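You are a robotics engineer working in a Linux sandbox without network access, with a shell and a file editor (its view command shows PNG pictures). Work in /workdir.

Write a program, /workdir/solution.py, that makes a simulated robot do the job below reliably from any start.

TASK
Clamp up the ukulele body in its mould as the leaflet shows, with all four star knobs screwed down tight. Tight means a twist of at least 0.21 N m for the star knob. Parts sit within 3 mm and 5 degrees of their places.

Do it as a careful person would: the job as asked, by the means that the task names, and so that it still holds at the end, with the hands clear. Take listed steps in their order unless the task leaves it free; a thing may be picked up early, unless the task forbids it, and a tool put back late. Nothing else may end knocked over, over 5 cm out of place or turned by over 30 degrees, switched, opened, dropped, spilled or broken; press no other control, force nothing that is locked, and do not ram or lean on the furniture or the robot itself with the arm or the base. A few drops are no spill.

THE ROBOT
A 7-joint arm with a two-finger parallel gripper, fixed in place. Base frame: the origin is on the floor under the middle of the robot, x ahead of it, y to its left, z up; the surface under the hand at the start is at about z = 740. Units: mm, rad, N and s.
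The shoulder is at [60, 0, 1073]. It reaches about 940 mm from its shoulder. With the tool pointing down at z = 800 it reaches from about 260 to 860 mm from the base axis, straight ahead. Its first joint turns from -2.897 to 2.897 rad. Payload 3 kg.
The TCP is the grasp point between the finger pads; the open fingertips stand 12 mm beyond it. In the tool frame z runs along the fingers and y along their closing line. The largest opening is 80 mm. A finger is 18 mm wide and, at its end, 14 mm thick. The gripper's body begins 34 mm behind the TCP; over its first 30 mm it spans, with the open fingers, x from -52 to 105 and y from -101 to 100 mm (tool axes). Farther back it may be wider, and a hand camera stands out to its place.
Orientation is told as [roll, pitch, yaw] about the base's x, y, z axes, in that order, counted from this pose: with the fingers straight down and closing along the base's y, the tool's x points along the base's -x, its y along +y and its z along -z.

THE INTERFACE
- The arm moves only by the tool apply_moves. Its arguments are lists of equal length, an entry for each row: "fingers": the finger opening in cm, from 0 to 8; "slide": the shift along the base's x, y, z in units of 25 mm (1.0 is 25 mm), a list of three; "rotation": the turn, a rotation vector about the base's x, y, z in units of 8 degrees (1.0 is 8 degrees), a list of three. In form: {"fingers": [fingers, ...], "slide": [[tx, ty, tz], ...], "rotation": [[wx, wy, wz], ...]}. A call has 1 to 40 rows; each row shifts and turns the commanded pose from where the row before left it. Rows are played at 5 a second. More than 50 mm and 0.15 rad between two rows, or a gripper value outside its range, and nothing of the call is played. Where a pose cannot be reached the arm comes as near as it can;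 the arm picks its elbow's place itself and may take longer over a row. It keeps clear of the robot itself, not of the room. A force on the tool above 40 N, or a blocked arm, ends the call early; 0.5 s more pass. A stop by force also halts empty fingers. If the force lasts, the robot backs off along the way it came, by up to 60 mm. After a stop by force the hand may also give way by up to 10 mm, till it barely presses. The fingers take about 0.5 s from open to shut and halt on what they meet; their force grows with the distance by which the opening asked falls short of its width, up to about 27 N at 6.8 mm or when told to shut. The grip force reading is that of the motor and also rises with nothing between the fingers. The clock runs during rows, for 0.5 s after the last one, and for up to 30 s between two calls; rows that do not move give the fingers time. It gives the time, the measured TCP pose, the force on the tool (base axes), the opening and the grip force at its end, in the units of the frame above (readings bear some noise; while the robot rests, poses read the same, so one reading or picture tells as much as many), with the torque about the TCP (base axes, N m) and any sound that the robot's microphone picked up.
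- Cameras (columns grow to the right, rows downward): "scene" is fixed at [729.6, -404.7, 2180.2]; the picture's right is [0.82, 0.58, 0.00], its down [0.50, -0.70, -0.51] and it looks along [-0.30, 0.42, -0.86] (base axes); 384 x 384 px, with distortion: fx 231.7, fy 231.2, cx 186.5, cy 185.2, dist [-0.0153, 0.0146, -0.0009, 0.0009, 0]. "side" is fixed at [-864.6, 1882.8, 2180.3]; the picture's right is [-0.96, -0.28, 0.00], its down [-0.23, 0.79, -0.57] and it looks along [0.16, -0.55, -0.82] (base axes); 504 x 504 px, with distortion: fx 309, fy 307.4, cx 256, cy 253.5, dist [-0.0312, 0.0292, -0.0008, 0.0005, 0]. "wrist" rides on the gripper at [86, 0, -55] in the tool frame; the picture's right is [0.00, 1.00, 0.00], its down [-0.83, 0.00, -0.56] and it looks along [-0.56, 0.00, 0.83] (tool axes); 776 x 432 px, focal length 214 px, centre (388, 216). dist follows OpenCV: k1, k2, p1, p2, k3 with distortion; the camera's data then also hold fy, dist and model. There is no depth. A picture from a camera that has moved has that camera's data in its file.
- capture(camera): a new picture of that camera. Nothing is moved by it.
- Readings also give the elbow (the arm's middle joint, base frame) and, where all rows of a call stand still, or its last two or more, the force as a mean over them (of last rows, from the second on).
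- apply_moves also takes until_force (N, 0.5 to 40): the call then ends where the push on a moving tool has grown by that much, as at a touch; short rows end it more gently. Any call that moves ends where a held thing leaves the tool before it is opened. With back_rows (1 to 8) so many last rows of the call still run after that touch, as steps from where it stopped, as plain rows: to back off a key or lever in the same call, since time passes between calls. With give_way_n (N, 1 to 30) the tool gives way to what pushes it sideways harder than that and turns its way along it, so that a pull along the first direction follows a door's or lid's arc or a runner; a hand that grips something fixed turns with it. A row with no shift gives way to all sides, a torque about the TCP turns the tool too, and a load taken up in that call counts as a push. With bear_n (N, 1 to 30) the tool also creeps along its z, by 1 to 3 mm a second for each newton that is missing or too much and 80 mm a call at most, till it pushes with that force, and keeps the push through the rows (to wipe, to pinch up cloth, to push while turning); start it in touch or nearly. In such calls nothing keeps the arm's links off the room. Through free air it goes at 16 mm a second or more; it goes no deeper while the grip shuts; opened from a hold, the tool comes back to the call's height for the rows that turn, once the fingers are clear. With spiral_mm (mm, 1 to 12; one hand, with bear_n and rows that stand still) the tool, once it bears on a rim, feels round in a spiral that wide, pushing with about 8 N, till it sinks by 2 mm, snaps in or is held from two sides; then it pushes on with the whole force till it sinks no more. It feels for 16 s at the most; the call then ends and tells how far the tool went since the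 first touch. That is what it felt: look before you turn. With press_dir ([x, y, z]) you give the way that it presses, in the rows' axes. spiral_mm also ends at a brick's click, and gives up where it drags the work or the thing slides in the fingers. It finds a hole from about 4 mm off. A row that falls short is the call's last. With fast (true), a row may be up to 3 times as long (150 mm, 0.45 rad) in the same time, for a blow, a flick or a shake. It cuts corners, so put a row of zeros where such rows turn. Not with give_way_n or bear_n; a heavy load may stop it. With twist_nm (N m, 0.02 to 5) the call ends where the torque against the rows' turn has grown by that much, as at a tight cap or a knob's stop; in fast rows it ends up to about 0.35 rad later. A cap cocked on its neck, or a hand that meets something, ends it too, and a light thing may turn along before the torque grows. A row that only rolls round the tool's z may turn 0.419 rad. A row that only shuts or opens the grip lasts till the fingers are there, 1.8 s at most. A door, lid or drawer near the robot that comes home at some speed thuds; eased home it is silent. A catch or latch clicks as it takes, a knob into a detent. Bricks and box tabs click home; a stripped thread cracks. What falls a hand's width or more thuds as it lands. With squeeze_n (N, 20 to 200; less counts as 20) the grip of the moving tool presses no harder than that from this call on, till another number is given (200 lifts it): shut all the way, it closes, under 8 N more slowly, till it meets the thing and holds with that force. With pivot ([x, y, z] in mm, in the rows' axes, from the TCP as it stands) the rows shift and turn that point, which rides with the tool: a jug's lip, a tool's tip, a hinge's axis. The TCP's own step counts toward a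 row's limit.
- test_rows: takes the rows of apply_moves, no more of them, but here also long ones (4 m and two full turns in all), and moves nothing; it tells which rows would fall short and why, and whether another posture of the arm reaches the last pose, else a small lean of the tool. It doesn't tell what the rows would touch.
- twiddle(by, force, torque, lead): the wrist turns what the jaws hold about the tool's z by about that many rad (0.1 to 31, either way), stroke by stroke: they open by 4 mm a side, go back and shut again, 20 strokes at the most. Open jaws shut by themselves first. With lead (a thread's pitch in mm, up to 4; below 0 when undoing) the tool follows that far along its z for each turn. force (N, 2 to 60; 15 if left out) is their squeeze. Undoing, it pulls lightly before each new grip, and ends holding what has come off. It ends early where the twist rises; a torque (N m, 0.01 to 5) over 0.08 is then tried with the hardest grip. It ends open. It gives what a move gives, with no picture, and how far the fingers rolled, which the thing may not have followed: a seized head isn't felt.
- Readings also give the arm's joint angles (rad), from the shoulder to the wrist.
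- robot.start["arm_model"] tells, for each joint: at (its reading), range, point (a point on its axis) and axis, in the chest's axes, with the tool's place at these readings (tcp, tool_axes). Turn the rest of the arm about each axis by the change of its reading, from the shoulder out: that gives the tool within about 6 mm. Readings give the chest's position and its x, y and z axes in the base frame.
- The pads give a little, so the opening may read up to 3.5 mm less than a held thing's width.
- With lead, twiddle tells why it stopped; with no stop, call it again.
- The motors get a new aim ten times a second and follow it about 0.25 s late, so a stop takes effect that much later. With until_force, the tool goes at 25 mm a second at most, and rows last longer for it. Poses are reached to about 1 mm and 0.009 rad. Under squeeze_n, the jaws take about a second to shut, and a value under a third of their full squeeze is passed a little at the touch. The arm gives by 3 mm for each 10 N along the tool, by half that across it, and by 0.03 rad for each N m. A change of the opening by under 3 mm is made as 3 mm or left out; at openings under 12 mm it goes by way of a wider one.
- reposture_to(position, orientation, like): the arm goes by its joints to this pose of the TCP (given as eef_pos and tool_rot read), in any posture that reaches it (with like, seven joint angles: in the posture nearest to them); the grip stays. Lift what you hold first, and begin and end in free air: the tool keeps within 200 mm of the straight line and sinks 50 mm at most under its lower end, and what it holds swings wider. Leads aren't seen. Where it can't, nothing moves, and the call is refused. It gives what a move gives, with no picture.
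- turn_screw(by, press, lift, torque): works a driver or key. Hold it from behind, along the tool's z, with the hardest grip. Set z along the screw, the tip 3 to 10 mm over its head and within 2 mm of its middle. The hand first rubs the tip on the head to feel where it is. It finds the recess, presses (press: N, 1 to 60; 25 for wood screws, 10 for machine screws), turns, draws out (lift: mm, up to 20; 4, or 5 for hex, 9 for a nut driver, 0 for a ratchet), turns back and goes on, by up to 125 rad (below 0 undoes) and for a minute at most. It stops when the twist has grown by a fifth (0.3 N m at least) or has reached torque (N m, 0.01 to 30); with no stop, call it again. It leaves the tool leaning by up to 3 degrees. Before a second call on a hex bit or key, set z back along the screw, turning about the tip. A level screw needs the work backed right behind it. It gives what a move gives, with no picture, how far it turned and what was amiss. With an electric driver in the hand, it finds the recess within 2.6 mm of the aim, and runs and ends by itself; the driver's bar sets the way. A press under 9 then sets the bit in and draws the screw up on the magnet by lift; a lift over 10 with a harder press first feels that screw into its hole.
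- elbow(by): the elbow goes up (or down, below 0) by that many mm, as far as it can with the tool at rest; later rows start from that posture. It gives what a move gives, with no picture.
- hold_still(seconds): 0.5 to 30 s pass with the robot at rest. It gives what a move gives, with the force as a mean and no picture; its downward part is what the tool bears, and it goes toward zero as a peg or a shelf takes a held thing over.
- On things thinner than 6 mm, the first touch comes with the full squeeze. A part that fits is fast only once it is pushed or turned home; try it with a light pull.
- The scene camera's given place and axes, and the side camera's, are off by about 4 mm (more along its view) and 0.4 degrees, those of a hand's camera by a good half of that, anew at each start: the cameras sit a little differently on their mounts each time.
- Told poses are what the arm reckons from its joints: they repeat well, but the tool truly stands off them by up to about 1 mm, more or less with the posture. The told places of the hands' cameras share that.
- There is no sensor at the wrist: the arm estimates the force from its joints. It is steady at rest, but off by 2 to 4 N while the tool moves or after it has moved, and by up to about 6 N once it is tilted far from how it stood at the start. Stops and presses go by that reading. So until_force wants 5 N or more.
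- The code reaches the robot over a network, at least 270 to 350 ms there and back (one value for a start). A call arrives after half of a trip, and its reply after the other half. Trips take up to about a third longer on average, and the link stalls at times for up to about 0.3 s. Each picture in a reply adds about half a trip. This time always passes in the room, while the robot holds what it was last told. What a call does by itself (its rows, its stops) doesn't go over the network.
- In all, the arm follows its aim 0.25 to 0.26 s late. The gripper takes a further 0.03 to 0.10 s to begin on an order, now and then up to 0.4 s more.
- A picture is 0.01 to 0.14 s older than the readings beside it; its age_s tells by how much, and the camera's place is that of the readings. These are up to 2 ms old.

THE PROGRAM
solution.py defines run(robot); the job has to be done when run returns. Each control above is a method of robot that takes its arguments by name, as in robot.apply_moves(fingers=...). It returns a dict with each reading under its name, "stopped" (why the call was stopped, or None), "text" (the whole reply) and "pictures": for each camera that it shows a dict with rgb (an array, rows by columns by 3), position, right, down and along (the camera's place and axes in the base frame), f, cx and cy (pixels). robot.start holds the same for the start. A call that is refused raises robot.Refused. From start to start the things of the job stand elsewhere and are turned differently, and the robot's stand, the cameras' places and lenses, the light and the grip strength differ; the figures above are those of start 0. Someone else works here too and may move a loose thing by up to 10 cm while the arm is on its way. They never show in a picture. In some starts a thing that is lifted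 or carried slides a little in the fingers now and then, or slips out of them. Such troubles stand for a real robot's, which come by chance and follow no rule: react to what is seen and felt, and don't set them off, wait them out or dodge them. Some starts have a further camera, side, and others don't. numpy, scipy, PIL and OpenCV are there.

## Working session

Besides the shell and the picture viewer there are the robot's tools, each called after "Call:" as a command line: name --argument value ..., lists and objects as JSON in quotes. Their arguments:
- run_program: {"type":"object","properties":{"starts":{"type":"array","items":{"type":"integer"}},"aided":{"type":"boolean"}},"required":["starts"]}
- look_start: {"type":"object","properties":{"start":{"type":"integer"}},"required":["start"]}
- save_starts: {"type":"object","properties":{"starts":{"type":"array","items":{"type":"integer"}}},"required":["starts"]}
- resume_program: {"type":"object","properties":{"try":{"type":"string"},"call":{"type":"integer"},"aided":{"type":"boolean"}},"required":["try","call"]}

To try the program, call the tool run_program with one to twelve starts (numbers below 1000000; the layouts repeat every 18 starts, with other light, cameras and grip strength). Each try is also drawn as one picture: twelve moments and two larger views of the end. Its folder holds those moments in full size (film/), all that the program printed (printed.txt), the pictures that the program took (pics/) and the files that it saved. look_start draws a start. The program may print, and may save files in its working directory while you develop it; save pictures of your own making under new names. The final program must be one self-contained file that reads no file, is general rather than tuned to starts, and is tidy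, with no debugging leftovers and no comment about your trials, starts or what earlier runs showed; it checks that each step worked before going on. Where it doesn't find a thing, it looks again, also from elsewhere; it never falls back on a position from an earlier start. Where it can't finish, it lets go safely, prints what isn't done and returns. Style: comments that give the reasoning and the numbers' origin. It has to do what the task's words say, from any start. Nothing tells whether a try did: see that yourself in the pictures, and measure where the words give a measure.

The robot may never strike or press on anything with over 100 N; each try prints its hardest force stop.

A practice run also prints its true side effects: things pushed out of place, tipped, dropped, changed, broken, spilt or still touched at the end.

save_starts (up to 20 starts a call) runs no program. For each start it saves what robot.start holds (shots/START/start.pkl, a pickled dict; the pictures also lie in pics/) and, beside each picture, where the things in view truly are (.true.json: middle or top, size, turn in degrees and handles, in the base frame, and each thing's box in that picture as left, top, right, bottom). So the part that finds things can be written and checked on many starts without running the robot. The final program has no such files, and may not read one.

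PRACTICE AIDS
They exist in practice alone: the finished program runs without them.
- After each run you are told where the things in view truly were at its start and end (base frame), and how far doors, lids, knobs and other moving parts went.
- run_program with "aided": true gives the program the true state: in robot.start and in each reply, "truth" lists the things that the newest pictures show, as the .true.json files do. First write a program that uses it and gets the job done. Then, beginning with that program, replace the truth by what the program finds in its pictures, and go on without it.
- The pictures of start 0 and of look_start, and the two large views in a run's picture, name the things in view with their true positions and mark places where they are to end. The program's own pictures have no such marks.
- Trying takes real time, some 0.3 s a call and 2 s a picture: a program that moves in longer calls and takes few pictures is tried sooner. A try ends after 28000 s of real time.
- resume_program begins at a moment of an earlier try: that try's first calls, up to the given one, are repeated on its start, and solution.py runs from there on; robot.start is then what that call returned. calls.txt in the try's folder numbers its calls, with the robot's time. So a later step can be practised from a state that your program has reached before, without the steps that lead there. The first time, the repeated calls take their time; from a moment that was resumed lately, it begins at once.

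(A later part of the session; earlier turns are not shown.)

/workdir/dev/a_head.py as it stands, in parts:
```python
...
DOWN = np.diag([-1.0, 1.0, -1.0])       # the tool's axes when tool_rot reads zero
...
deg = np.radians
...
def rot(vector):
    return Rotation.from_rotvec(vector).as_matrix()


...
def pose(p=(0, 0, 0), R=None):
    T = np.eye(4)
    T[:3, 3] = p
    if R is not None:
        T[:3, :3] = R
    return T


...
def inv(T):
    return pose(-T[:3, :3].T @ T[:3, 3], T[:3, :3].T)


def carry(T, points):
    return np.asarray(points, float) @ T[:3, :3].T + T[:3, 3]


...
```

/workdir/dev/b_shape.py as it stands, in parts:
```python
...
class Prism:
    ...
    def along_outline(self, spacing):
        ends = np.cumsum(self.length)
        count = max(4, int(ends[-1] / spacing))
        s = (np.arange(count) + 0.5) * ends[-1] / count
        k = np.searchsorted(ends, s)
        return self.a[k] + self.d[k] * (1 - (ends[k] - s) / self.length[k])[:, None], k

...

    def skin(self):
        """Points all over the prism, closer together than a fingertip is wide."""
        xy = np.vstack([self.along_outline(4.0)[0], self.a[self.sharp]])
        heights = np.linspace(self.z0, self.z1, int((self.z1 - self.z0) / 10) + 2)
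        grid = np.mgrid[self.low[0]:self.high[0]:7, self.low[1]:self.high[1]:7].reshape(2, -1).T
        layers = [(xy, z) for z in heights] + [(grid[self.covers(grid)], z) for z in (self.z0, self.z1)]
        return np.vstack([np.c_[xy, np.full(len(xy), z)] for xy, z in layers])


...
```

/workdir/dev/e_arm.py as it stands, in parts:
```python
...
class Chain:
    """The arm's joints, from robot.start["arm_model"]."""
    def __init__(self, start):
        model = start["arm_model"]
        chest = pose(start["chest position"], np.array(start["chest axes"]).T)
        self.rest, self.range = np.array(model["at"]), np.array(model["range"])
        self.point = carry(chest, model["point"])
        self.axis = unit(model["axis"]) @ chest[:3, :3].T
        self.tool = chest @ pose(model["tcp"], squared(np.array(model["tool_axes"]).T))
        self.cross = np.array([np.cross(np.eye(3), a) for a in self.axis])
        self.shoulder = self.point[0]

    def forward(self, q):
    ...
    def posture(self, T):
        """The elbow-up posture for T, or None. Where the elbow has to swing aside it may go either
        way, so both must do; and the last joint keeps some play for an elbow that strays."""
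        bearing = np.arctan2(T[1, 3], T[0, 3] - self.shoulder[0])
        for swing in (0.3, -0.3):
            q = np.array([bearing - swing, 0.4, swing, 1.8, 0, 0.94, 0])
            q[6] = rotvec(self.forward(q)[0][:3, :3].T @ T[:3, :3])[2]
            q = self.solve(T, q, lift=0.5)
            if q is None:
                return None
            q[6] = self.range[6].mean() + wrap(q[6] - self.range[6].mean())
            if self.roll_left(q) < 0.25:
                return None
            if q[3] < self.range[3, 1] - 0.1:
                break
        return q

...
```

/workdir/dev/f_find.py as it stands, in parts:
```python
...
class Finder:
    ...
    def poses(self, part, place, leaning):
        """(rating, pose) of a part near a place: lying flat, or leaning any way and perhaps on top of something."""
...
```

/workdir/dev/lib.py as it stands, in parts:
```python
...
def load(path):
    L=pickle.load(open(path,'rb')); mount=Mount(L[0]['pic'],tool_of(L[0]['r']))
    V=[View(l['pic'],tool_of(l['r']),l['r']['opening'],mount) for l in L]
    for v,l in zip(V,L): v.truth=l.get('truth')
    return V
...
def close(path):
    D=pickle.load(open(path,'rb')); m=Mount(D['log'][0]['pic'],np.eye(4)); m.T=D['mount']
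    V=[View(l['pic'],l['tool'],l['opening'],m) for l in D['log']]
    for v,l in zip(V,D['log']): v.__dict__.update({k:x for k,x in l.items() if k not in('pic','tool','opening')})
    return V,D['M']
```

Call:
run_program --starts '[6,0]'

```text
start 6: the program ran to its end; ended at 874 s after 460 calls; force stops 0; side effects: none; picture: runs/022_start6/film.png
truly, at the start (base frame, mm): bent side middle [671.0, 145.0, 778.0], turned -135.0 degrees; bent side middle [590.0, 226.0, 778.0], turned -135.0 degrees; neck block middle [716.0, 423.0, 778.0], turned 55.0 degrees; tail block middle [826.0, 341.0, 765.0], turned -140.0 degrees; waist spreader middle [773.0, 332.0, 765.0], turned 29.0 degrees; medium brace middle [837.0, 189.0, 766.0], turned -45.0 degrees; short brace middle [778.0, 247.0, 766.0], turned 45.0 degrees; long brace middle [709.0, 62.0, 766.0], turned -45.0 degrees; soundboard middle [263.0, 600.0, 768.0], turned 45.0 degrees; clamp bar middle [541.0, 499.0, 787.0], turned 45.0 degrees; clamp bar middle [578.0, 535.0, 787.0], turned 45.0 degrees; thick washer middle [119.0, 617.0, 764.0], turned -45.0 degrees; thick washer middle [168.0, 666.0, 764.0], turned -45.0 degrees; thick washer middle [218.0, 716.0, 764.0], turned -45.0 degrees; thick washer middle [267.0, 765.0, 764.0], turned -45.0 degrees; star knob middle [40.0, 674.0, 749.0], turned -159.0 degrees
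truly, at the end (base frame, mm): bent side middle [460.0, 418.0, 787.0], turned -45.0 degrees; bent side middle [399.0, 358.0, 787.0], turned -45.0 degrees; neck block middle [501.0, 318.0, 787.0], turned 135.0 degrees; tail block middle [355.0, 462.0, 787.0], turned -45.0 degrees; waist spreader middle [449.0, 370.0, 774.0], turned -45.0 degrees; medium brace middle [485.0, 331.0, 806.0], turned -45.0 degrees; short brace middle [435.0, 382.0, 806.0], turned -45.0 degrees; long brace middle [391.0, 427.0, 806.0], turned -45.0 degrees; soundboard middle [430.0, 388.0, 813.0], turned -45.0 degrees; clamp bar middle [390.0, 427.0, 822.0], turned -45.0 degrees; clamp bar middle [481.0, 335.0, 822.0], turned -45.0 degrees; thick washer middle [463.0, 500.0, 832.0], turned -45.0 degrees; thick washer middle [317.0, 354.0, 832.0], turned -135.0 degrees; thick washer middle [555.0, 409.0, 832.0], turned -136.0 degrees; star knob middle [463.0, 501.0, 849.0], turned 165.0 degrees; star knob middle [409.0, 263.0, 849.0], turned 45.0 degrees
done

start 0: the program ran to its end; ended at 467 s after 217 calls; force stops 0; side effects: none; picture: runs/022_start0/film.png
truly, at the start (base frame, mm): bent side middle [427.0, -322.0, 778.0], turned 180.0 degrees; bent side middle [427.0, -208.0, 778.0], turned 180.0 degrees; neck block middle [712.0, -249.0, 751.0], turned -167.0 degrees; tail block middle [705.0, -140.0, 747.0], turned -85.0 degrees; waist spreader middle [692.0, -382.0, 749.0], turned -101.0 degrees; medium brace middle [575.0, -408.0, 766.0], turned -90.0 degrees; short brace middle [575.0, -325.0, 766.0], turned 0.0 degrees; long brace middle [395.0, -408.0, 766.0], turned -90.0 degrees; soundboard middle [460.0, 288.0, 768.0], turned 0.0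 degrees; clamp bar middle [585.0, 20.0, 787.0], turned 0.0 degrees; clamp bar middle [637.0, 20.0, 787.0], turned 0.0 degrees; thick washer middle [510.0, 402.0, 764.0], turned -90.0 degrees; thick washer middle [580.0, 402.0, 764.0], turned -90.0 degrees; body mould middle [428.0, 20.0, 800.0], turned -90.0 degrees; mould workboard middle [475.0, 20.0, 759.0], turned -90.0 degrees
truly, at the end (base frame, mm): bent side middle [471.0, 20.0, 787.0], turned -90.0 degrees; bent side middle [387.0, 20.0, 787.0], turned -90.0 degrees; neck block middle [428.0, -81.0, 787.0], turned -89.0 degrees; tail block middle [428.0, 124.0, 787.0], turned 90.0 degrees; waist spreader middle [448.0, -211.0, 762.0], turned -86.0 degrees; medium brace middle [575.0, -408.0, 766.0], turned -90.0 degrees; short brace middle [575.0, -325.0, 766.0], turned 0.0 degrees; long brace middle [395.0, -408.0, 766.0], turned -90.0 degrees; soundboard middle [460.0, 288.0, 768.0], turned 0.0 degrees; clamp bar middle [585.0, 20.0, 787.0], turned 0.0 degrees; clamp bar middle [637.0, 20.0, 787.0], turned 0.0 degrees; body mould middle [428.0, 20.0, 800.0], turned -90.0 degrees; mould workboard middle [475.0, 20.0, 759.0], turned -90.0 degrees; teal t-shirt middle [658.0, -631.0, 772.0], its own corners (two of the hem, then the upper outer ends) [[579.0, -635.0, 741.0], [651.0, -627.0, 741.0], [707.0, -729.0, 741.0], [603.0, -554.0, 741.0]], the middle of its top edge [742.0, -653.0, 745.0], 20% lying open
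py", line 1702, in work
    self.assemble()
    ~~~~~~~~~~~~~^^
  File "solution.py", line 1707, in assemble
    self.install(part)
    ~~~~~~~~~~~~^^^^^^
  File "solution.py", line 1595, in install
    raise Missing(f"the {part.name} won't go in")
<run_path>.Missing: the waist spreader won't go in
```

```bash
cd /workdir; ls runs | tail -3; for r in $(ls runs | tail -2); do echo $r; grep "TROUBLE\|Traceback\|Error\|== " runs/$r/log.txt | cut -c1-170; done
```

```text
021_start15
022_start0
022_start6
022_start0
[18 c65 87s] == bent side 0.87 0.87 [ 0.33  0.37 -0.62  0.02 -0.01 -0.07] [ 0.39  0.37 -0.87  0.13 -0.06 -0.03]
[22 c86 105s] == bent side 0.88 0.86 [ 0.53  0.18 -0.14 -0.04  0.01  0.  ] [ 0.56  0.32 -0.56  0.03  0.21 -0.04]
[30 c136 150s] == neck block 0.96 0.96 [ 0.09 -0.45 -0.12  0.03 -0.01  0.14] [ 0.09 -0.09 -0.28  0.58  0.    0.32]
[38 c186 192s] == tail block 0.95 0.95 [-0.22 -0.39  0.32 -0.04 -0.03  0.1 ] [-0.23 -0.75  0.77 -0.03 -0.05  0.37]
[40 c202 207s] TROUBLE the arm didn't get where it was sent 28.7 [  20.55 -319.18  848.2 ] ) | joints allow a turn about the tool's z of: [5.236, -0.349] | chest position
[40 c203 210s] TROUBLE the arm didn't get where it was sent 25.5 [ -10.84 -301.65  850.3 ] ints allow a turn about the tool's z of: [6.109, 0.0] | chest position: [-0.2, 
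[40 c204 212s] TROUBLE the arm didn't get where it was sent 25.5 [ -11.14 -301.25  851.  ] rad) | joints allow a turn about the tool's z of: [6.109, 0.0] | chest position
[40 c205 215s] TROUBLE the arm didn't get where it was sent 25.5 [ -10.34 -300.65  852.  ] rad) | joints allow a turn about the tool's z of: [6.109, 0.0] | chest position
[40 c206 216s] TROUBLE the arm didn't get where it was sent 25.5 [ -11.04 -299.85  853.7 ] rad) | joints allow a turn about the tool's z of: [6.109, 0.0] | chest position
[40 c207 218s] TROUBLE the arm didn't get where it was sent 25.5 [ -11.04 -299.85  854.6 ] rad) | joints allow a turn about the tool's z of: [6.109, 0.0] | chest position
[40 c208 220s] TROUBLE the arm didn't get where it was sent 25.5 [ -11.54 -298.95  855.7 ] rad) | joints allow a turn about the tool's z of: [6.109, 0.0] | chest position
[40 c209 222s] TROUBLE the arm didn't get where it was sent 25.5 [ -12.44 -298.05  856.7 ] rad) | joints allow a turn about the tool's z of: [6.109, 0.0] | chest position
[40 c210 224s] TROUBLE the arm didn't get where it was sent 25.5 [ -11.83 -297.65  858.  ] rad) | joints allow a turn about the tool's z of: [6.109, 0.0] | chest position
[40 c211 226s] TROUBLE the arm didn't get where it was sent 25.5 [ -11.93 -296.85  859.6 ] oints allow a turn about the tool's z of: [6.109, 0.0] | chest position: [0.0, 
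[40 c212 228s] TROUBLE the arm didn't get where it was sent 25.5 [ -12.53 -296.05  860.4 ] rad) | joints allow a turn about the tool's z of: [6.109, 0.0] | chest position
[40 c213 230s] TROUBLE the arm didn't get where it was sent 25.5 [ -13.03 -295.85  861.3 ] rad) | joints allow a turn about the tool's z of: [6.109, 0.0] | chest position
[40 c214 232s] TROUBLE the arm didn't get where it was sent 25.5 [ -12.93 -295.05  862.8 ] rad) | joints allow a turn about the tool's z of: [6.109, 0.0] | chest position
[40 c215 234s] TROUBLE the arm didn't get where it was sent 25.5 [ -13.13 -294.65  863.7 ] rad) | joints allow a turn about the tool's z of: [6.109, 0.0] | chest position
[40 c216 236s] TROUBLE the arm didn't get where it was sent 25.5 [ -13.43 -293.75  865.2 ] rad) | joints allow a turn about the tool's z of: [6.109, 0.0] | chest position
[40 c217 238s] TROUBLE the arm didn't get where it was sent 25.5 [ -13.83 -293.75  866.3 ] rad) | joints allow a turn about the tool's z of: [6.109, 0.0] | chest position
[40 c217 238s] Traceback (most recent call last):
022_start6
[18 c62 89s] == bent side 0.92 0.92 [-0.2   0.54 -0.36  0.    0.01  0.04] [-0.15  0.6  -0.6   0.13 -0.01  0.06]
[22 c83 106s] == bent side 0.85 0.83 [ 0.22  0.31 -0.12 -0.05 -0.05 -0.38] [ 0.23  0.33 -0.08 -0.06 -0.14 -0.38]
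[26 c102 120s] == neck block 0.96 0.96 [ 0.33  0.26 -0.1  -0.    0.    0.1 ] [ 0.1   0.24 -0.28 -0.36  0.4   0.65]
[30 c121 132s] == tail block 0.96 0.96 [ 0.14  0.27  0.48  0.01 -0.03  0.05] [0.41 0.02 0.84 0.2  0.01 0.06]
[34 c142 148s] == waist spreader 0.97 0.97 [-0.16  0.   -0.27 -0.01  0.   -0.08] [ 0.53  0.46 -1.2  -0.17 -0.83 -0.09]
[38 c161 162s] == long brace 0.93 0.94 [ 0.   -0.3   0.03 -0.02  0.02  0.26] [ 0.41  0.24  3.28 -0.96  0.92  0.24]
[42 c180 175s] == short brace 0.96 0.96 [-0.36 -0.45 -0.31 -0.    0.   -0.23] [ 0.5   0.31 -2.47  0.92 -1.14 -0.24]
[48 c211 202s] == medium brace 0.94 0.93 [-0.54 -0.78 -0.28 -0.    0.    0.01] [ 1.49  1.36  2.96 -1.7   0.71 -0.03]
[55 c248 255s] == soundboard 0.96 0.96 [ 0.44 -0.07 -0.46 -0.07  0.03  0.11] [ 0.48 -0.05 -0.49 -0.14  0.1   0.11]
[59 c267 272s] == clamp bar 0.87 0.92 [ 0.46  0.2  -0.53 -0.    0.01 -0.11] [ 0.56  0.03 -2.44  0.25 -2.16 -0.12]
[63 c286 286s] == clamp bar 0.87 0.94 [-0.45 -0.29 -0.54  0.    0.01  0.16] [-1.09 -1.32 -1.93 -1.02 -3.44  0.06]
[67 c305 301s] == washer 0.91 0.91 [ 0.25 -0.57 -0.24 -0.   -0.    0.  ] [ 0.04 -0.38 -0.74 -0.06 -0.52 -0.01]
[71 c324 316s] == washer 0.82 0.82 [-0.38 -0.78 -0.14  0.   -0.01  0.  ] [-1.05 -1.48  1.08 -0.67  0.02  0.28]
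[75 c343 329s] == washer 0.86 0.86 [ 0.03 -0.65 -0.07  0.01 -0.   -0.  ] [-0.1  -0.82  0.21  0.72 -0.06 -0.16]
[79 c362 342s] == washer 0.79 0.8 [-0.21 -0.3  -0.08  0.   -0.01  0.  ] [-0.22 -0.34 -0.04  0.05 -0.91  0.28]
[83 c381 361s] == star knob 0.93 0.93 [-0.58 -0.01  0.29  0.   -0.   -0.32] [-0.43 -0.53  0.98 -0.09 -0.47 -0.47]
[87 c400 376s] == star knob 0.95 0.96 [-0.19 -0.26  0.2   0.01  0.   -0.25] [-0.08 -0.73  0.85  0.17 -0.04 -0.27]
[94 c439 425s] == star knob 0.94 0.94 [ 0.08 -0.03  0.31  0.01  0.    0.01] [ 0.27 -0.63  1.16  0.13 -0.14 -0.09]
[98 c458 442s] == star knob 0.93 0.94 [-0.04 -0.19  0.33  0.01  0.01 -0.01] [ 0.49 -0.77  1.33 -0.09  0.13  0.03]
```

```bash
cd /workdir; sed -n '/c186/,/c204/p' runs/022_start0/log.txt | cut -c1-260; python3 - <<'EOF'
exec(open('/workdir/dev/lib.py').read())
V,M=close('runs/022_start0/close.pkl')
for k in range(22,len(V)): print(k,V[k].call,V[k].tool[:3,3],V[k].q,V[k].tool[:3,2])
c=Chain(pickle.load(open('/workdir/shots/0/start.pkl','rb'))); print(c.range)
EOF
sed -n 195,204p runs/022_start0/calls.txt | cut -c1-200; cat v/loose.txt | cut -c1-110
```

```text
[38 c186 192s]   refit tail block [-0.22 -0.39  0.32 -0.04 -0.03  0.1 ] 0.95
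[38 c186 192s]   refit tail block [ 0.35 -0.21  0.13 -0.05 -0.2   0.42] 0.95
[38 c186 192s] == tail block 0.95 0.95 [-0.22 -0.39  0.32 -0.04 -0.03  0.1 ] [-0.23 -0.75  0.77 -0.03 -0.05  0.37]
[38 c186 196s] plan waist spreader stops 2 cost 8.8 grip [-26.02 -11.42   0.  ] [-0. -0. -1.] tilt [45. 45.]
[39 c190 199s]   refit waist spreader [-0.94  0.37 -1.25 -1.3   0.41 -0.05] 0.96
[39 c193 200s]   gripped 23.4 [-1.4  0.3  1.4] [-0.02 -0.11 -0.16  0.14 -0.42 -0.06]
[40 c198 205s]   held [ 1.66  0.15 -1.73] [-0.11 -1.49  0.05] 0.95 23.4
[40 c200 206s]   set down None [0.2 0.8 5. ] [-0.08 -0.35  0.59  0.09  0.03 -0.25]
[40 c202 207s] TROUBLE the arm didn't get where it was sent 28.7 [  20.55 -319.18  848.2 ] ) | joints allow a turn about the tool's z of: [5.236, -0.349] | chest position: [-0.1, 0.0, 1072.9] | chest axes: [[1.0, 0.0, 0.0], [0.0, 1.0, 0.0], [0.0, 0.0, 1.0]]
[40 c202 208s] plan waist spreader stops 1 cost 4.26 grip [-1.76  0.   14.43] [0. 1. 0.] tilt [53.97 36.  ]
[40 c203 210s] TROUBLE the arm didn't get where it was sent 25.5 [ -10.84 -301.65  850.3 ] ints allow a turn about the tool's z of: [6.109, 0.0] | chest position: [-0.2, 0.0, 1072.9] | chest axes: [[1.0, 0.0, 0.0001], [0.0, 1.0, 0.0], [-0.0001, 0.0, 1.0]]
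[40 c203 212s] plan waist spreader stops 1 cost 4.26 grip [-1.76  0.   14.43] [0. 1. 0.] tilt [53.97 36.  ]
[40 c204 212s] TROUBLE the arm didn't get where it was sent 25.5 [ -11.14 -301.25  851.  ] rad) | joints allow a turn about the tool's z of: [6.109, 0.0] | chest position: [-0.1, 0.0, 1072.9] | chest axes: [[1.0, 0.0, 0.0], [0.0, 1.0, 0.0], [0.0, 0.0, 1.0]]
22 90 [ 712.8 -249.   808.9] [-0.21  0.81 -0.19  1.57  0.19  0.78 -0.59] [ 0. -0. -1.]
23 97 [ 447.9 -269.9  797.2] [-0.46  0.35 -0.13  2.47  0.15  0.33 -1.24] [ 0.  0. -1.]
24 104 [ 412.3 -290.7  806.1] [-0.56  0.43 -0.38  2.43  1.52  1.08  0.38] [ 0.7   0.4  -0.59]
25 112 [ 434.5 -271.3  804.7] [-1.26  0.55  0.27  2.61 -0.89 -0.52 -0.15] [ 0.59 -0.   -0.81]
26 120 [ 452.4 -268.7  853. ] [-1.05  0.22  0.42  2.48 -0.19  0.47 -0.47] [ 0.  0. -1.]
27 127 [428.7 -75.2 875.6] [-0.7  -0.11  0.53  2.8   0.14  0.44 -1.88] [-0.  0. -1.]
28 131 [428.2 -76.7 822.9] [-0.72  0.1   0.47  2.79 -0.17  0.26 -1.64] [ 0.  0. -1.]
29 136 [428.  -75.8 858.5] [-0.81 -0.05  0.62  2.81  0.05  0.37 -1.81] [ 0.   -0.01 -1.  ]
30 139 [ 709.3 -181.5  797.4] [-0.63  0.97  0.3   1.36  0.32  1.18  0.9 ] [-0.06  0.58 -0.81]
31 146 [ 457.3 -274.8  794. ] [-0.82  0.63  0.24  1.93 -0.19  1.24  0.06] [-0.51  0.29 -0.81]
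32 153 [ 418.  -323.2  803.8] [-1.11  0.5   0.17  2.19  0.77  0.98  0.54] [ 0.36  0.61 -0.71]
33 161 [ 439.6 -270.7  828.9] [-1.59  0.63  0.57  2.66 -0.78 -0.56 -0.4 ] [ 0.71  0.   -0.71]
34 169 [ 444.3 -270.1  854. ] [-1.35  0.24  0.7   2.49 -0.34  0.48 -0.37] [ 0. -0. -1.]
35 177 [427.8 120.4 876.1] [-0.72 -0.15  1.1   2.76  0.29  0.46 -1.46] [-0. -0. -1.]
36 181 [427.5 120.  823.2] [-0.72  0.2   0.92  2.74 -0.55  0.31 -0.86] [ 0. -0. -1.]
37 186 [427.2 119.9 858.9] [-0.98 -0.07  1.33  2.77  0.17  0.38 -1.37] [ 0.01 -0.   -1.  ]
38 190 [ 705.6 -322.4  796.4] [-2.85 -1.16  2.33  1.49 -0.08  0.74 -1.42] [-0.17 -0.69 -0.71]
39 198 [ 448.1 -280.6  852.1] [-2.86 -1.23  1.79  1.95  1.31  2.04 -3.16] [-0.    0.71 -0.71]
[[-2.86  2.86]
 [-1.73  1.73]
 [-2.86  2.86]
 [ 0.1   3.04]
 [-2.86  2.86]
 [-0.58  3.12]
 [-3.65  2.08]]
195 415.4 s apply_moves
196 416.6 s elbow
197 417.8 s hold_still
198 418.1 s capture
199 419.7 s apply_moves
200 421.1 s apply_moves
201 422.3 s apply_moves
202 423.8 s apply_moves
203 429.2 s apply_moves
204 431.8 s apply_moves
layout 0 leaflet [315.  90.] -10
   2 neck b at [ 281.7 -268.5  750.8] up [0. 1. 0.] x [-0.12  0.99  0.  ] r 696
   3 tail b at [ 273.9 -161.5  750.6] up [ 0.01  1.   -0.01] x [-0.1   0.99  0.01] r 657
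   4 waist  at [ 263.8 -401.2  749.3] up [0. 1. 0.] x [0.25 0.97 0.  ] r 738
   15 star k at [ 76.5 487.6 749.5] up [0. 0. 1.] x [0.72 0.69 0.  ] r 675
   16 star k at [-136.4  420.   762.2] up [0. 0. 1.] x [0.98 0.18 0.  ] r 497
   17 star k at [ 30.8 480.2 753.4] up [-0.  1.  0.] x [-0.98  0.22 -0.  ] r 640
   18 star k at [-71.4 473.1 752.9] up [-0.32  0.61  0.73] x [-0.08  0.95 -0.32] r 575
layout 1 leaflet [288.  15.] 1
   2 neck b at [ 221.  -187.3  777.2] up [-0. -0.  1.] x [ 0.07  1.   -0.  ] r 669
   3 tail b at [ 264.  -331.6  747. ] up [-0.  1.  0.] x [ 0.54  0.84 -0.  ] r 750
   4 waist  at [ 183.3 -281.3  764.7] up [-0. -0.  1.] x [ 0.22  0.98 -0.  ] r 657
   15 star k at [152.1 450.1 762.2] up [ 0. -0.  1.] x [ 1.   -0.04  0.  ] r 780
   16 star k at [ 53.3 472.4 751.5] up [ 0.16 -0.25  0.95] x [ 0.81 -0.56  0.16] r 725
   17 star k at [217.2 447.4 762.2] up [ 0. -0.  1.] x [ 0.68 -0.73  0.  ] r 829
   18 star k at [-87.7 480.8 753.1] up [ 0.87  0.5  -0.  ] x [-0.49 -0.09  0.87] r 646
layout 2 leaflet [274.  -1.] -2
   2 neck b at [ 181.4 -228.2  777.2] up [ 0. -0.  1.] x [-0.55  0.83  0.  ] r 718
   3 tail b at [ 265.1 -297.9  764.5] up [-0.  0.  1.] x [ 0.98  0.2  -0.  ] r 822
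   4 waist  at [ 260.2 -377.7  749.3] up [ 0.  1. -0.] x [-0.22  0.98  0.  ] r 854
   15 star k at [135.3 423.3 762.2] up [-0.  0.  1.] x [ 1.    0.05 -0.  ] r 731
   16 star k at [ -6.  422.7 762.2] up [-0.  0.  1.] x [ 0.7  -0.71 -0.  ] r 615
   17 star k at [-99.8 387.3 762.2] up [-0.  0.  1.] x [ 0.99 -0.14 -0.  ] r 520
   18 star k at [-39.9 473.7 749.5] up [-0.  0.  1.] x [ 1.   -0.08 -0.  ] r 623
layout 3 leaflet [306.  73.] 4
   2 neck b at [ 190.2 -242.4  777.2] up [-0.  0.  1.] x [-0.31  0.95 -0.  ] r 584
   3 tail b at [ 277.  -251.3  747. ] up [-0.  1. -0.] x [ 0.44  0.9  -0.  ] r 670
   4 waist  at [ 227.3 -348.   764.7] up [-0. -0.  1.] x [ 0.57  0.82 -0.  ] r 657
   15 star k at [ -6.4 453.5 762.2] up [-0. -0.  1.] x [ 0.92  0.4  -0.  ] r 636
   16 star k at [ 46.5 431.  762.2] up [-0. -0.  1.] x [ 0.87  0.49 -0.  ] r 650
   17 star k at [132.4 520.1 753.3] up [0.03 0.   1.  ] x [0.68 0.73 0.03] r 773
   18 star knob missing [(array([-150.,  305.,  752.]), 54), (array([ -5., 455., 762.]), 0), (array([ 48., 432
layout 4 leaflet [289.  51.] -2
   2 neck b at [ 260.1 -278.3  764.5] up [-0.  0.  1.] x [-0.33  0.95 -0.  ] r 820
   3 tail b at [ 251.8 -349.3  764.5] up [-0. -0.  1.] x [ 0.33  0.94 -0.  ] r 837
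   4 waist  at [ 198.  -315.1  764.7] up [ 0. -0. -1.] x [ 0.18 -0.98  0.  ] r 774
   15 star k at [-123.5  402.2  762.2] up [-0. -0.  1.] x [ 0.88  0.48 -0.  ] r 577
   16 star k at [-71.3 428.8 762.2] up [-0. -0.  1.] x [ 0.82  0.58 -0.  ] r 633
   17 star k at [123.6 478.2 749.5] up [-0. -0.  1.] x [ 0.69  0.72 -0.  ] r 812
   18 star k at [252.1 421.4 751.9] up [-0.   0.8  0.6] x [ 0.62  0.78 -0.  ] r 887
layout 5 leaflet [307.  34.] 10
   2 neck b at [ 220.9 -185.8  777.2] up [-0.  0.  1.] x [ 0.99  0.13 -0.  ] r 679
   3 tail b at [ 264.7 -367.2  750.2] up [-0.02  1.   -0.01] x [ 0.17  0.99 -0.02] r 785
   4 waist  at [ 257.6 -292.3  761. ] up [-0.17  0.03  0.98] x [ 0.9   0.41 -0.17] r 748
   15 star k at [-135.1  478.2  749.5] up [-0.  0.  1.] x [ 1.   0.1 -0. ] r 576
   16 star k at [ 94.8 438.  762.2] up [-0.  0.  1.] x [ 0.81 -0.59 -0.  ] r 696
   17 star k at [-24.  432.  762.2] up [-0.  0.  1.] x [ 0.87 -0.5  -0.  ] r 606
   18 star knob missing [(array([-92., 483., 753.]), 90), (array([-24., 432., 762.]), 0), (array([-136.,  479.
layout 6 leaflet [292.  41.] 4
   2 neck b at [ 227.2 -176.9  777.2] up [0. 0. 1.] x [-0.17  0.98  0.  ] r 780
   3 tail b at [ 247.3 -313.1  764.5] up [ 0. -0.  1.] x [0.07 1.   0.  ] r 839
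   4 waist  at [ 203.  -282.1  764.7] up [ 0. -0.  1.] x [0.28 0.96 0.  ] r 786
   15 star k at [-14.3 474.7 749.5] up [-0. -0.  1.] x [ 0.62 -0.79 -0.  ] r 714
   16 star k at [ 46.4 431.1 762.2] up [0. 0. 1.] x [ 0.87 -0.5   0.  ] r 732
   17 star k at [-73.  476.5 749.5] up [-0.  0.  1.] x [ 0.91 -0.41 -0.  ] r 673
   18 star k at [205.1 315.1 765.4] up [0.01 0.   1.  ] x [ 0.96 -0.29  0.01] r 810
layout 7 leaflet [251. -14.] 0
   2 neck b at [ 269.3 -294.   750.8] up [ 0.  1. -0.] x [-0.6  0.8  0. ] r 742
   3 tail b at [ 276.8 -341.3  747. ] up [ 0.  1. -0.] x [-0.18  0.98  0.  ] r 765
   4 waist  at [ 191.7 -344.4  764.7] up [ 0. -0.  1.] x [0.01 1.   0.  ] r 688
   15 star k at [169.3 435.7 762.2] up [0. 0. 1.] x [ 0.9  -0.43  0.  ] r 784
   16 star k at [ 27.7 453.  762.2] up [-0.  0.  1.] x [ 0.68 -0.73 -0.  ] r 693
   17 star k at [-77.9 440.  762.2] up [-0.  0.  1.] x [ 1.    0.08 -0.  ] r 617
   18 star k at [-23.3 431.4 762.2] up [-0.  0.  1.] x [ 0.87 -0.49 -0.  ] r 644
layout 8 leaflet [258. 104.] -1
   2 neck b at [ 192.  -224.9  777.2] up [-0.  0.  1.] x [ 0.95  0.31 -0.  ] r 581
   3 tail b at [ 227.5 -159.6  777.2] up [0. 0. 1.] x [0.86 0.5  0.  ] r 602
   4 waist spreader missing [(array([ 265., -421.,  760.]), 10)]
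   15 star k at [-52.2 508.2 749.5] up [ 0.  0. -1.] x [-1. -0.  0.] r 659
   16 star k at [223.2 400.5 762.2] up [0. 0. 1.] x [0.71 0.71 0.  ] r 756
   17 star k at [-158.   438.4  751.7] up [ 0.69 -0.4   0.6 ] x [0.53 0.49 0.69] r 551
   18 star k at [113.  481.2 751.2] up [-0.76 -0.36  0.54] x [ 0.37  0.53 -0.76] r 732
layout 9 leaflet [281.  55.] -1
   2 neck b at [ 258.8 -253.4  764.5] up [-0.  0.  1.] x [ 0.87  0.49 -0.  ] r 782
   3 tail b at [ 199.6 -225.4  777.2] up [-0. -0.  1.] x [ 0.94 -0.33 -0.  ] r 717
   4 waist  at [ 270.  -344.5  749.3] up [-0.  1. -0.] x [ 0.02  1.   -0.  ] r 824
   15 star k at [198.3 455.9 762.2] up [-0. -0.  1.] x [ 1.   -0.03 -0.  ] r 829
   16 star k at [ -9.8 431.4 762.2] up [-0. -0.  1.] x [ 0.97 -0.24 -0.  ] r 651
   17 star k at [-71.7 478.3 749.5] up [-0. -0.  1.] x [ 0.97 -0.23 -0.  ] r 642
   18 star k at [-138.8  496.4  749.5] up [ 0. -0. -1.] x [-0.84  0.55  0.  ] r 616
layout 10 leaflet [313.  44.] -7
   2 neck b at [ 204.3 -378.5  777.2] up [-0.  0.  1.] x [ 0.75 -0.66 -0.  ] r 714
   3 tail block missing [(array([ 272., -209.,  759.]), 90)]
   4 waist  at [ 261.5 -261.   749.3] up [ 0.  1. -0.] x [-0.24  0.97  0.  ] r 725
   15 star k at [ 55.9 469.1 757.6] up [0.05 0.84 0.54] x [-1.    0.01  0.05] r 724
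   16 star k at [140.4 449.  766.8] up [0.01 0.   1.  ] x [ 0.96 -0.27  0.01] r 770
   17 star k at [ -4.1 427.  767. ] up [0.02 0.02 1.  ] x [ 0.96 -0.28  0.02] r 652
   18 star k at [-97.1 401.7 766.7] up [-0.02 -0.03  1.  ] x [ 0.94 -0.35 -0.02] r 574
layout 11 leaflet [279.   3.] -3
   2 neck block missing [(array([ 288., -229.,  764.]), 90)]
   3 tail b at [ 215.2 -371.1  777.2] up [-0.  0.  1.] x [ 0.8  0.6 -0. ] r 787
   4 waist  at [ 225.  -167.3  764.7] up [-0. -0.  1.] x [-0.26  0.97 -0.  ] r 727
   15 star k at [ 69.9 522.5 749.5] up [-0. -0.  1.] x [ 0.99 -0.14 -0.  ] r 772
   16 star k at [-88.4 424.2 762.2] up [-0. -0.  1.] x [ 0.97 -0.24 -0.  ] r 591
   17 star k at [-135.2  414.3  762.2] up [-0. -0.  1.] x [ 1.    0.05 -0.  ] r 553
   18 star k at [ 30.4 486.9 753.1] up [ 0.87  0.5  -0.  ] x [-0.5   0.01  0.87] r 719
layout 12 leaflet [311.   3.] 1
   2 neck b at [ 161.3 -264.1  777.2] up [ 0. -0.  1.] x [-0.98  0.22  0.  ] r 605
   3 tail b at [ 250.3 -397.3  764.5] up [ 0.  0. -1.] x [-1.    0.03  0.  ] r 751
   4 waist  at [ 229.3 -309.6  764.7] up [0. 0. 1.] x [-0.46  0.89  0.  ] r 687
   15 star k at [121.9 480.5 749.5] up [ 0. -0.  1.] x [0.67 0.74 0.  ] r 666
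   16 star k at [-137.7  476.6  749.5] up [-0.  0.  1.] x [ 0.71  0.7  -0.  ] r 503
   17 star k at [ 30.1 420.8 762.2] up [-0.  0.  1.] x [ 0.86  0.52 -0.  ] r 559
   18 star k at [-80.6 439.8 762.2] up [-0.  0.  1.] x [ 0.94  0.34 -0.  ] r 501
layout 13 leaflet [303.   6.] 2
   2 neck b at [ 157.1 -245.9  777.2] up [-0. -0.  1.] x [ 0.92  0.4  -0.  ] r 759
   3 tail b at [ 221.  -149.1  777.2] up [-0. -0.  1.] x [ 0.86  0.52 -0.  ] r 799
   4 waist  at [ 268.1 -320.3  749.3] up [-0.  1.  0.] x [ 0.26  0.97 -0.  ] r 888
   15 star k at [-77.  475.8 749.5] up [-0. -0.  1.] x [ 1.    0.05 -0.  ] r 698
   16 star k at [-140.   481.5  749.5] up [0. 0. 1.] x [0.83 0.56 0.  ] r 660
   17 star k at [-154.8  457.5  754.9] up [-0.97  0.26  0.04] x [-0.13 -0.22 -0.97] r 632
   18 star k at [153.1 478.5 753.4] up [0. 1. 0.] x [-0.99  0.14  0.  ] r 877
layout 14 leaflet [265.  54.] -2
   2 neck b at [ 151.3 -185.8  777.2] up [-0. -0.  1.] x [ 0.92  0.39 -0.  ] r 630
   3 tail b at [ 270.1 -312.1  747. ] up [-0.  1. -0.] x [-0.59  0.81 -0.  ] r 777
   4 waist  at [ 191.4 -344.7  764.7] up [-0. -0.  1.] x [ 0.01  1.   -0.  ] r 714
   15 star k at [-58.5 478.7 749.5] up [-0. -0.  1.] x [ 0.82  0.57 -0.  ] r 684
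   16 star k at [ 47.5 431.1 762.2] up [ 0. -0.  1.] x [0.87 0.5  0.  ] r 718
   17 star k at [161.5 435.1 762.2] up [-0. -0.  1.] x [ 0.66  0.75 -0.  ] r 807
   18 star k at [-117.   474.5  750.7] up [ 0.02 -0.    1.  ] x [0.78 0.62 0.02] r 647
layout 15 leaflet [296.  73.] -7
   2 neck b at [ 262.1 -269.1  764.5] up [-0.  0.  1.] x [-0.39  0.92 -0.  ] r 790
   3 tail b at [ 226.6 -191.3  777.2] up [-0. -0.  1.] x [ 0.81 -0.59 -0.  ] r 734
   4 waist  at [ 218.7 -361.4  764.7] up [-0. -0.  1.] x [ 0.51  0.86 -0.  ] r 786
   15 star k at [ 57.5 449.8 762.2] up [ 0. -0.  1.] x [ 0.67 -0.74  0.  ] r 713
   16 star k at [-133.3  428.2  762.2] up [ 0. -0.  1.] x [ 0.65 -0.76  0.  ] r 564
   17 star k at [ -5.  453.9 762.2] up [-0. -0.  1.] x [ 0.81 -0.59 -0.  ] r 669
   18 star k at [188.1 471.1 752.9] up [-0.03  0.86  0.51] x [-0.99 -0.14 -0.03] r 829
layout 16 leaflet [304. -12.] 5
   2 neck b at [ 158.7 -202.6  777.2] up [-0.  0.  1.] x [-0.92  0.39 -0.  ] r 592
   3 tail b at [ 254.5 -395.5  764.5] up [-0. -0. -1.] x [-0.98 -0.19 -0.  ] r 747
   4 waist  at [ 229.2 -191.2  764.7] up [-0. -0.  1.] x [ 0.43  0.9  -0.  ] r 659
   15 star k at [-131.6  389.2  762.2] up [ 0. -0.  1.] x [1.   0.01 0.  ] r 542
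   16 star k at [ 46.5 432.1 762.2] up [ 0. -0.  1.] x [0.86 0.51 0.  ] r 684
   17 star k at [ -2.7 471.4 751. ] up [-0.28  0.19  0.94] x [-0.66  0.7  -0.28] r 683
   18 star knob missing [(array([-131.,  389.,  762.]), 0), (array([ -3., 471., 752.]), 21), (array([ 47., 431
layout 17 leaflet [313.  36.] -5
   2 neck b at [ 261.6 -380.6  764.5] up [0. 0. 1.] x [-0.98  0.21  0.  ] r 728
   3 tail b at [ 262.3 -274.3  764.5] up [-0.  0.  1.] x [ 0.6  0.8 -0. ] r 698
   4 waist  at [ 179.6 -205.4  764.7] up [-0. -0.  1.] x [-0.04  1.   -0.  ] r 604
   15 star k at [ 78.1 484.4 749.5] up [ 0. -0.  1.] x [ 0.99 -0.13  0.  ] r 782
   16 star k at [-132.9  454.3  762.2] up [-0. -0.  1.] x [ 1.    0.01 -0.  ] r 641
   17 star k at [-154.9  390.8  753.4] up [0. 1. 0.] x [ 0.17 -0.99  0.  ] r 575
   18 star knob missing [(array([ -5., 471., 753.]), 90), (array([-155.,  391.,  753.]), 90)]
```

```bash
cd /workdir; python3 - <<'EOF'
import re
def sub(f,a,b,n=1):
    s=open(f).read(); assert s.count(a)>=1,(f,a); open(f,'w').write(s.replace(a,b) if n==0 else s.replace(a,b,n))
# finer skin on demand
sub('dev/b_shape.py','''    def skin(self):
        """Points all over the prism, closer together than a fingertip is wide."""
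        xy = np.vstack([self.along_outline(4.0)[0], self.a[self.sharp]])
        heights = np.linspace(self.z0, self.z1, int((self.z1 - self.z0) / 10) + 2)
        grid = np.mgrid[self.low[0]:self.high[0]:7, self.low[1]:self.high[1]:7].reshape(2, -1).T
''','''    def skin(self, spacing=10.0):
        """Points all over the prism, by default closer together than a fingertip is wide."""
        xy = np.vstack([self.along_outline(min(spacing, 4))[0], self.a[self.sharp]])
        heights = np.linspace(self.z0, self.z1, int((self.z1 - self.z0) / spacing) + 2)
        cell = min(spacing, 7)
        grid = np.mgrid[self.low[0]:self.high[0]:cell, self.low[1]:self.high[1]:cell].reshape(2, -1).T
''')
sub('dev/e_arm.py','''        self.shoulder = self.point[0]
''','''        self.shoulder, elbow, wrist = self.point[[0, 3, 5]]
        self.span = np.linalg.norm(elbow - self.shoulder) + np.linalg.norm(wrist - elbow)
        self.wrist = carry(inv(self.tool), wrist)

    def slack(self, tools):
        """How far the arm is from full stretch at these poses. The wrist stands off the tool's axis,
        on whichever side the shoulder is."""
        x, y, z = np.einsum("...ij,...i->j...", tools[..., :3, :3], self.shoulder - tools[..., :3, 3])
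        return self.span - np.hypot(z - self.wrist[2], np.hypot(x, y) - np.hypot(*self.wrist[:2]))
''')
sub('dev/e_arm.py','''        bearing = np.arctan2(T[1, 3], T[0, 3] - self.shoulder[0])
        for swing''','''        if self.slack(T) < 0:
            return None
        bearing = np.arctan2(T[1, 3], T[0, 3] - self.shoulder[0])
        for swing''')
EOF
python3 - <<'EOF'
exec(open('/workdir/dev/lib.py').read())
c=Chain(pickle.load(open('/workdir/shots/0/start.pkl','rb'))); print(c.shoulder,c.span,c.wrist,c.point)
for lean in (0,15,25,35,45):
    for r in range(900,760,-1):
        T=pose((60+r,0,760),rot(-Y*deg(lean))@DOWN); q=c.posture(T)
        if q is not None: print(lean,r,c.slack(T),q); break
EOF
```

```text
[  59.9    0.  1072.9] 719.4021604203306 [  83.57   27.56 -207.01] [[  59.9    0.  1072.9]
 [  59.9    0.  1072.9]
 [ -50.5   -0.2 1369. ]
 [  19.2  -35.7 1395. ]
 [ 361.7 -164.8 1252.5]
 [ 361.7 -164.8 1252.5]
 [ 445.3 -192.5 1145.5]]
0 799 0.45414402057349434 [-0.02  1.42  0.05  0.55 -0.06  1.17  0.01]
15 844 0.9383291907220155 [-0.02  1.45  0.06  0.58 -0.07  0.86  0.02]
25 867 0.9231779763993018 [-0.02  1.48  0.06  0.58 -0.08  0.65  0.02]
35 883 0.5002657522966274 [-0.02  1.54  0.06  0.56 -0.09  0.43  0.03]
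45 890 0.5330685942686841 [-0.02  1.59  0.05  0.55 -0.09  0.21  0.04]
```

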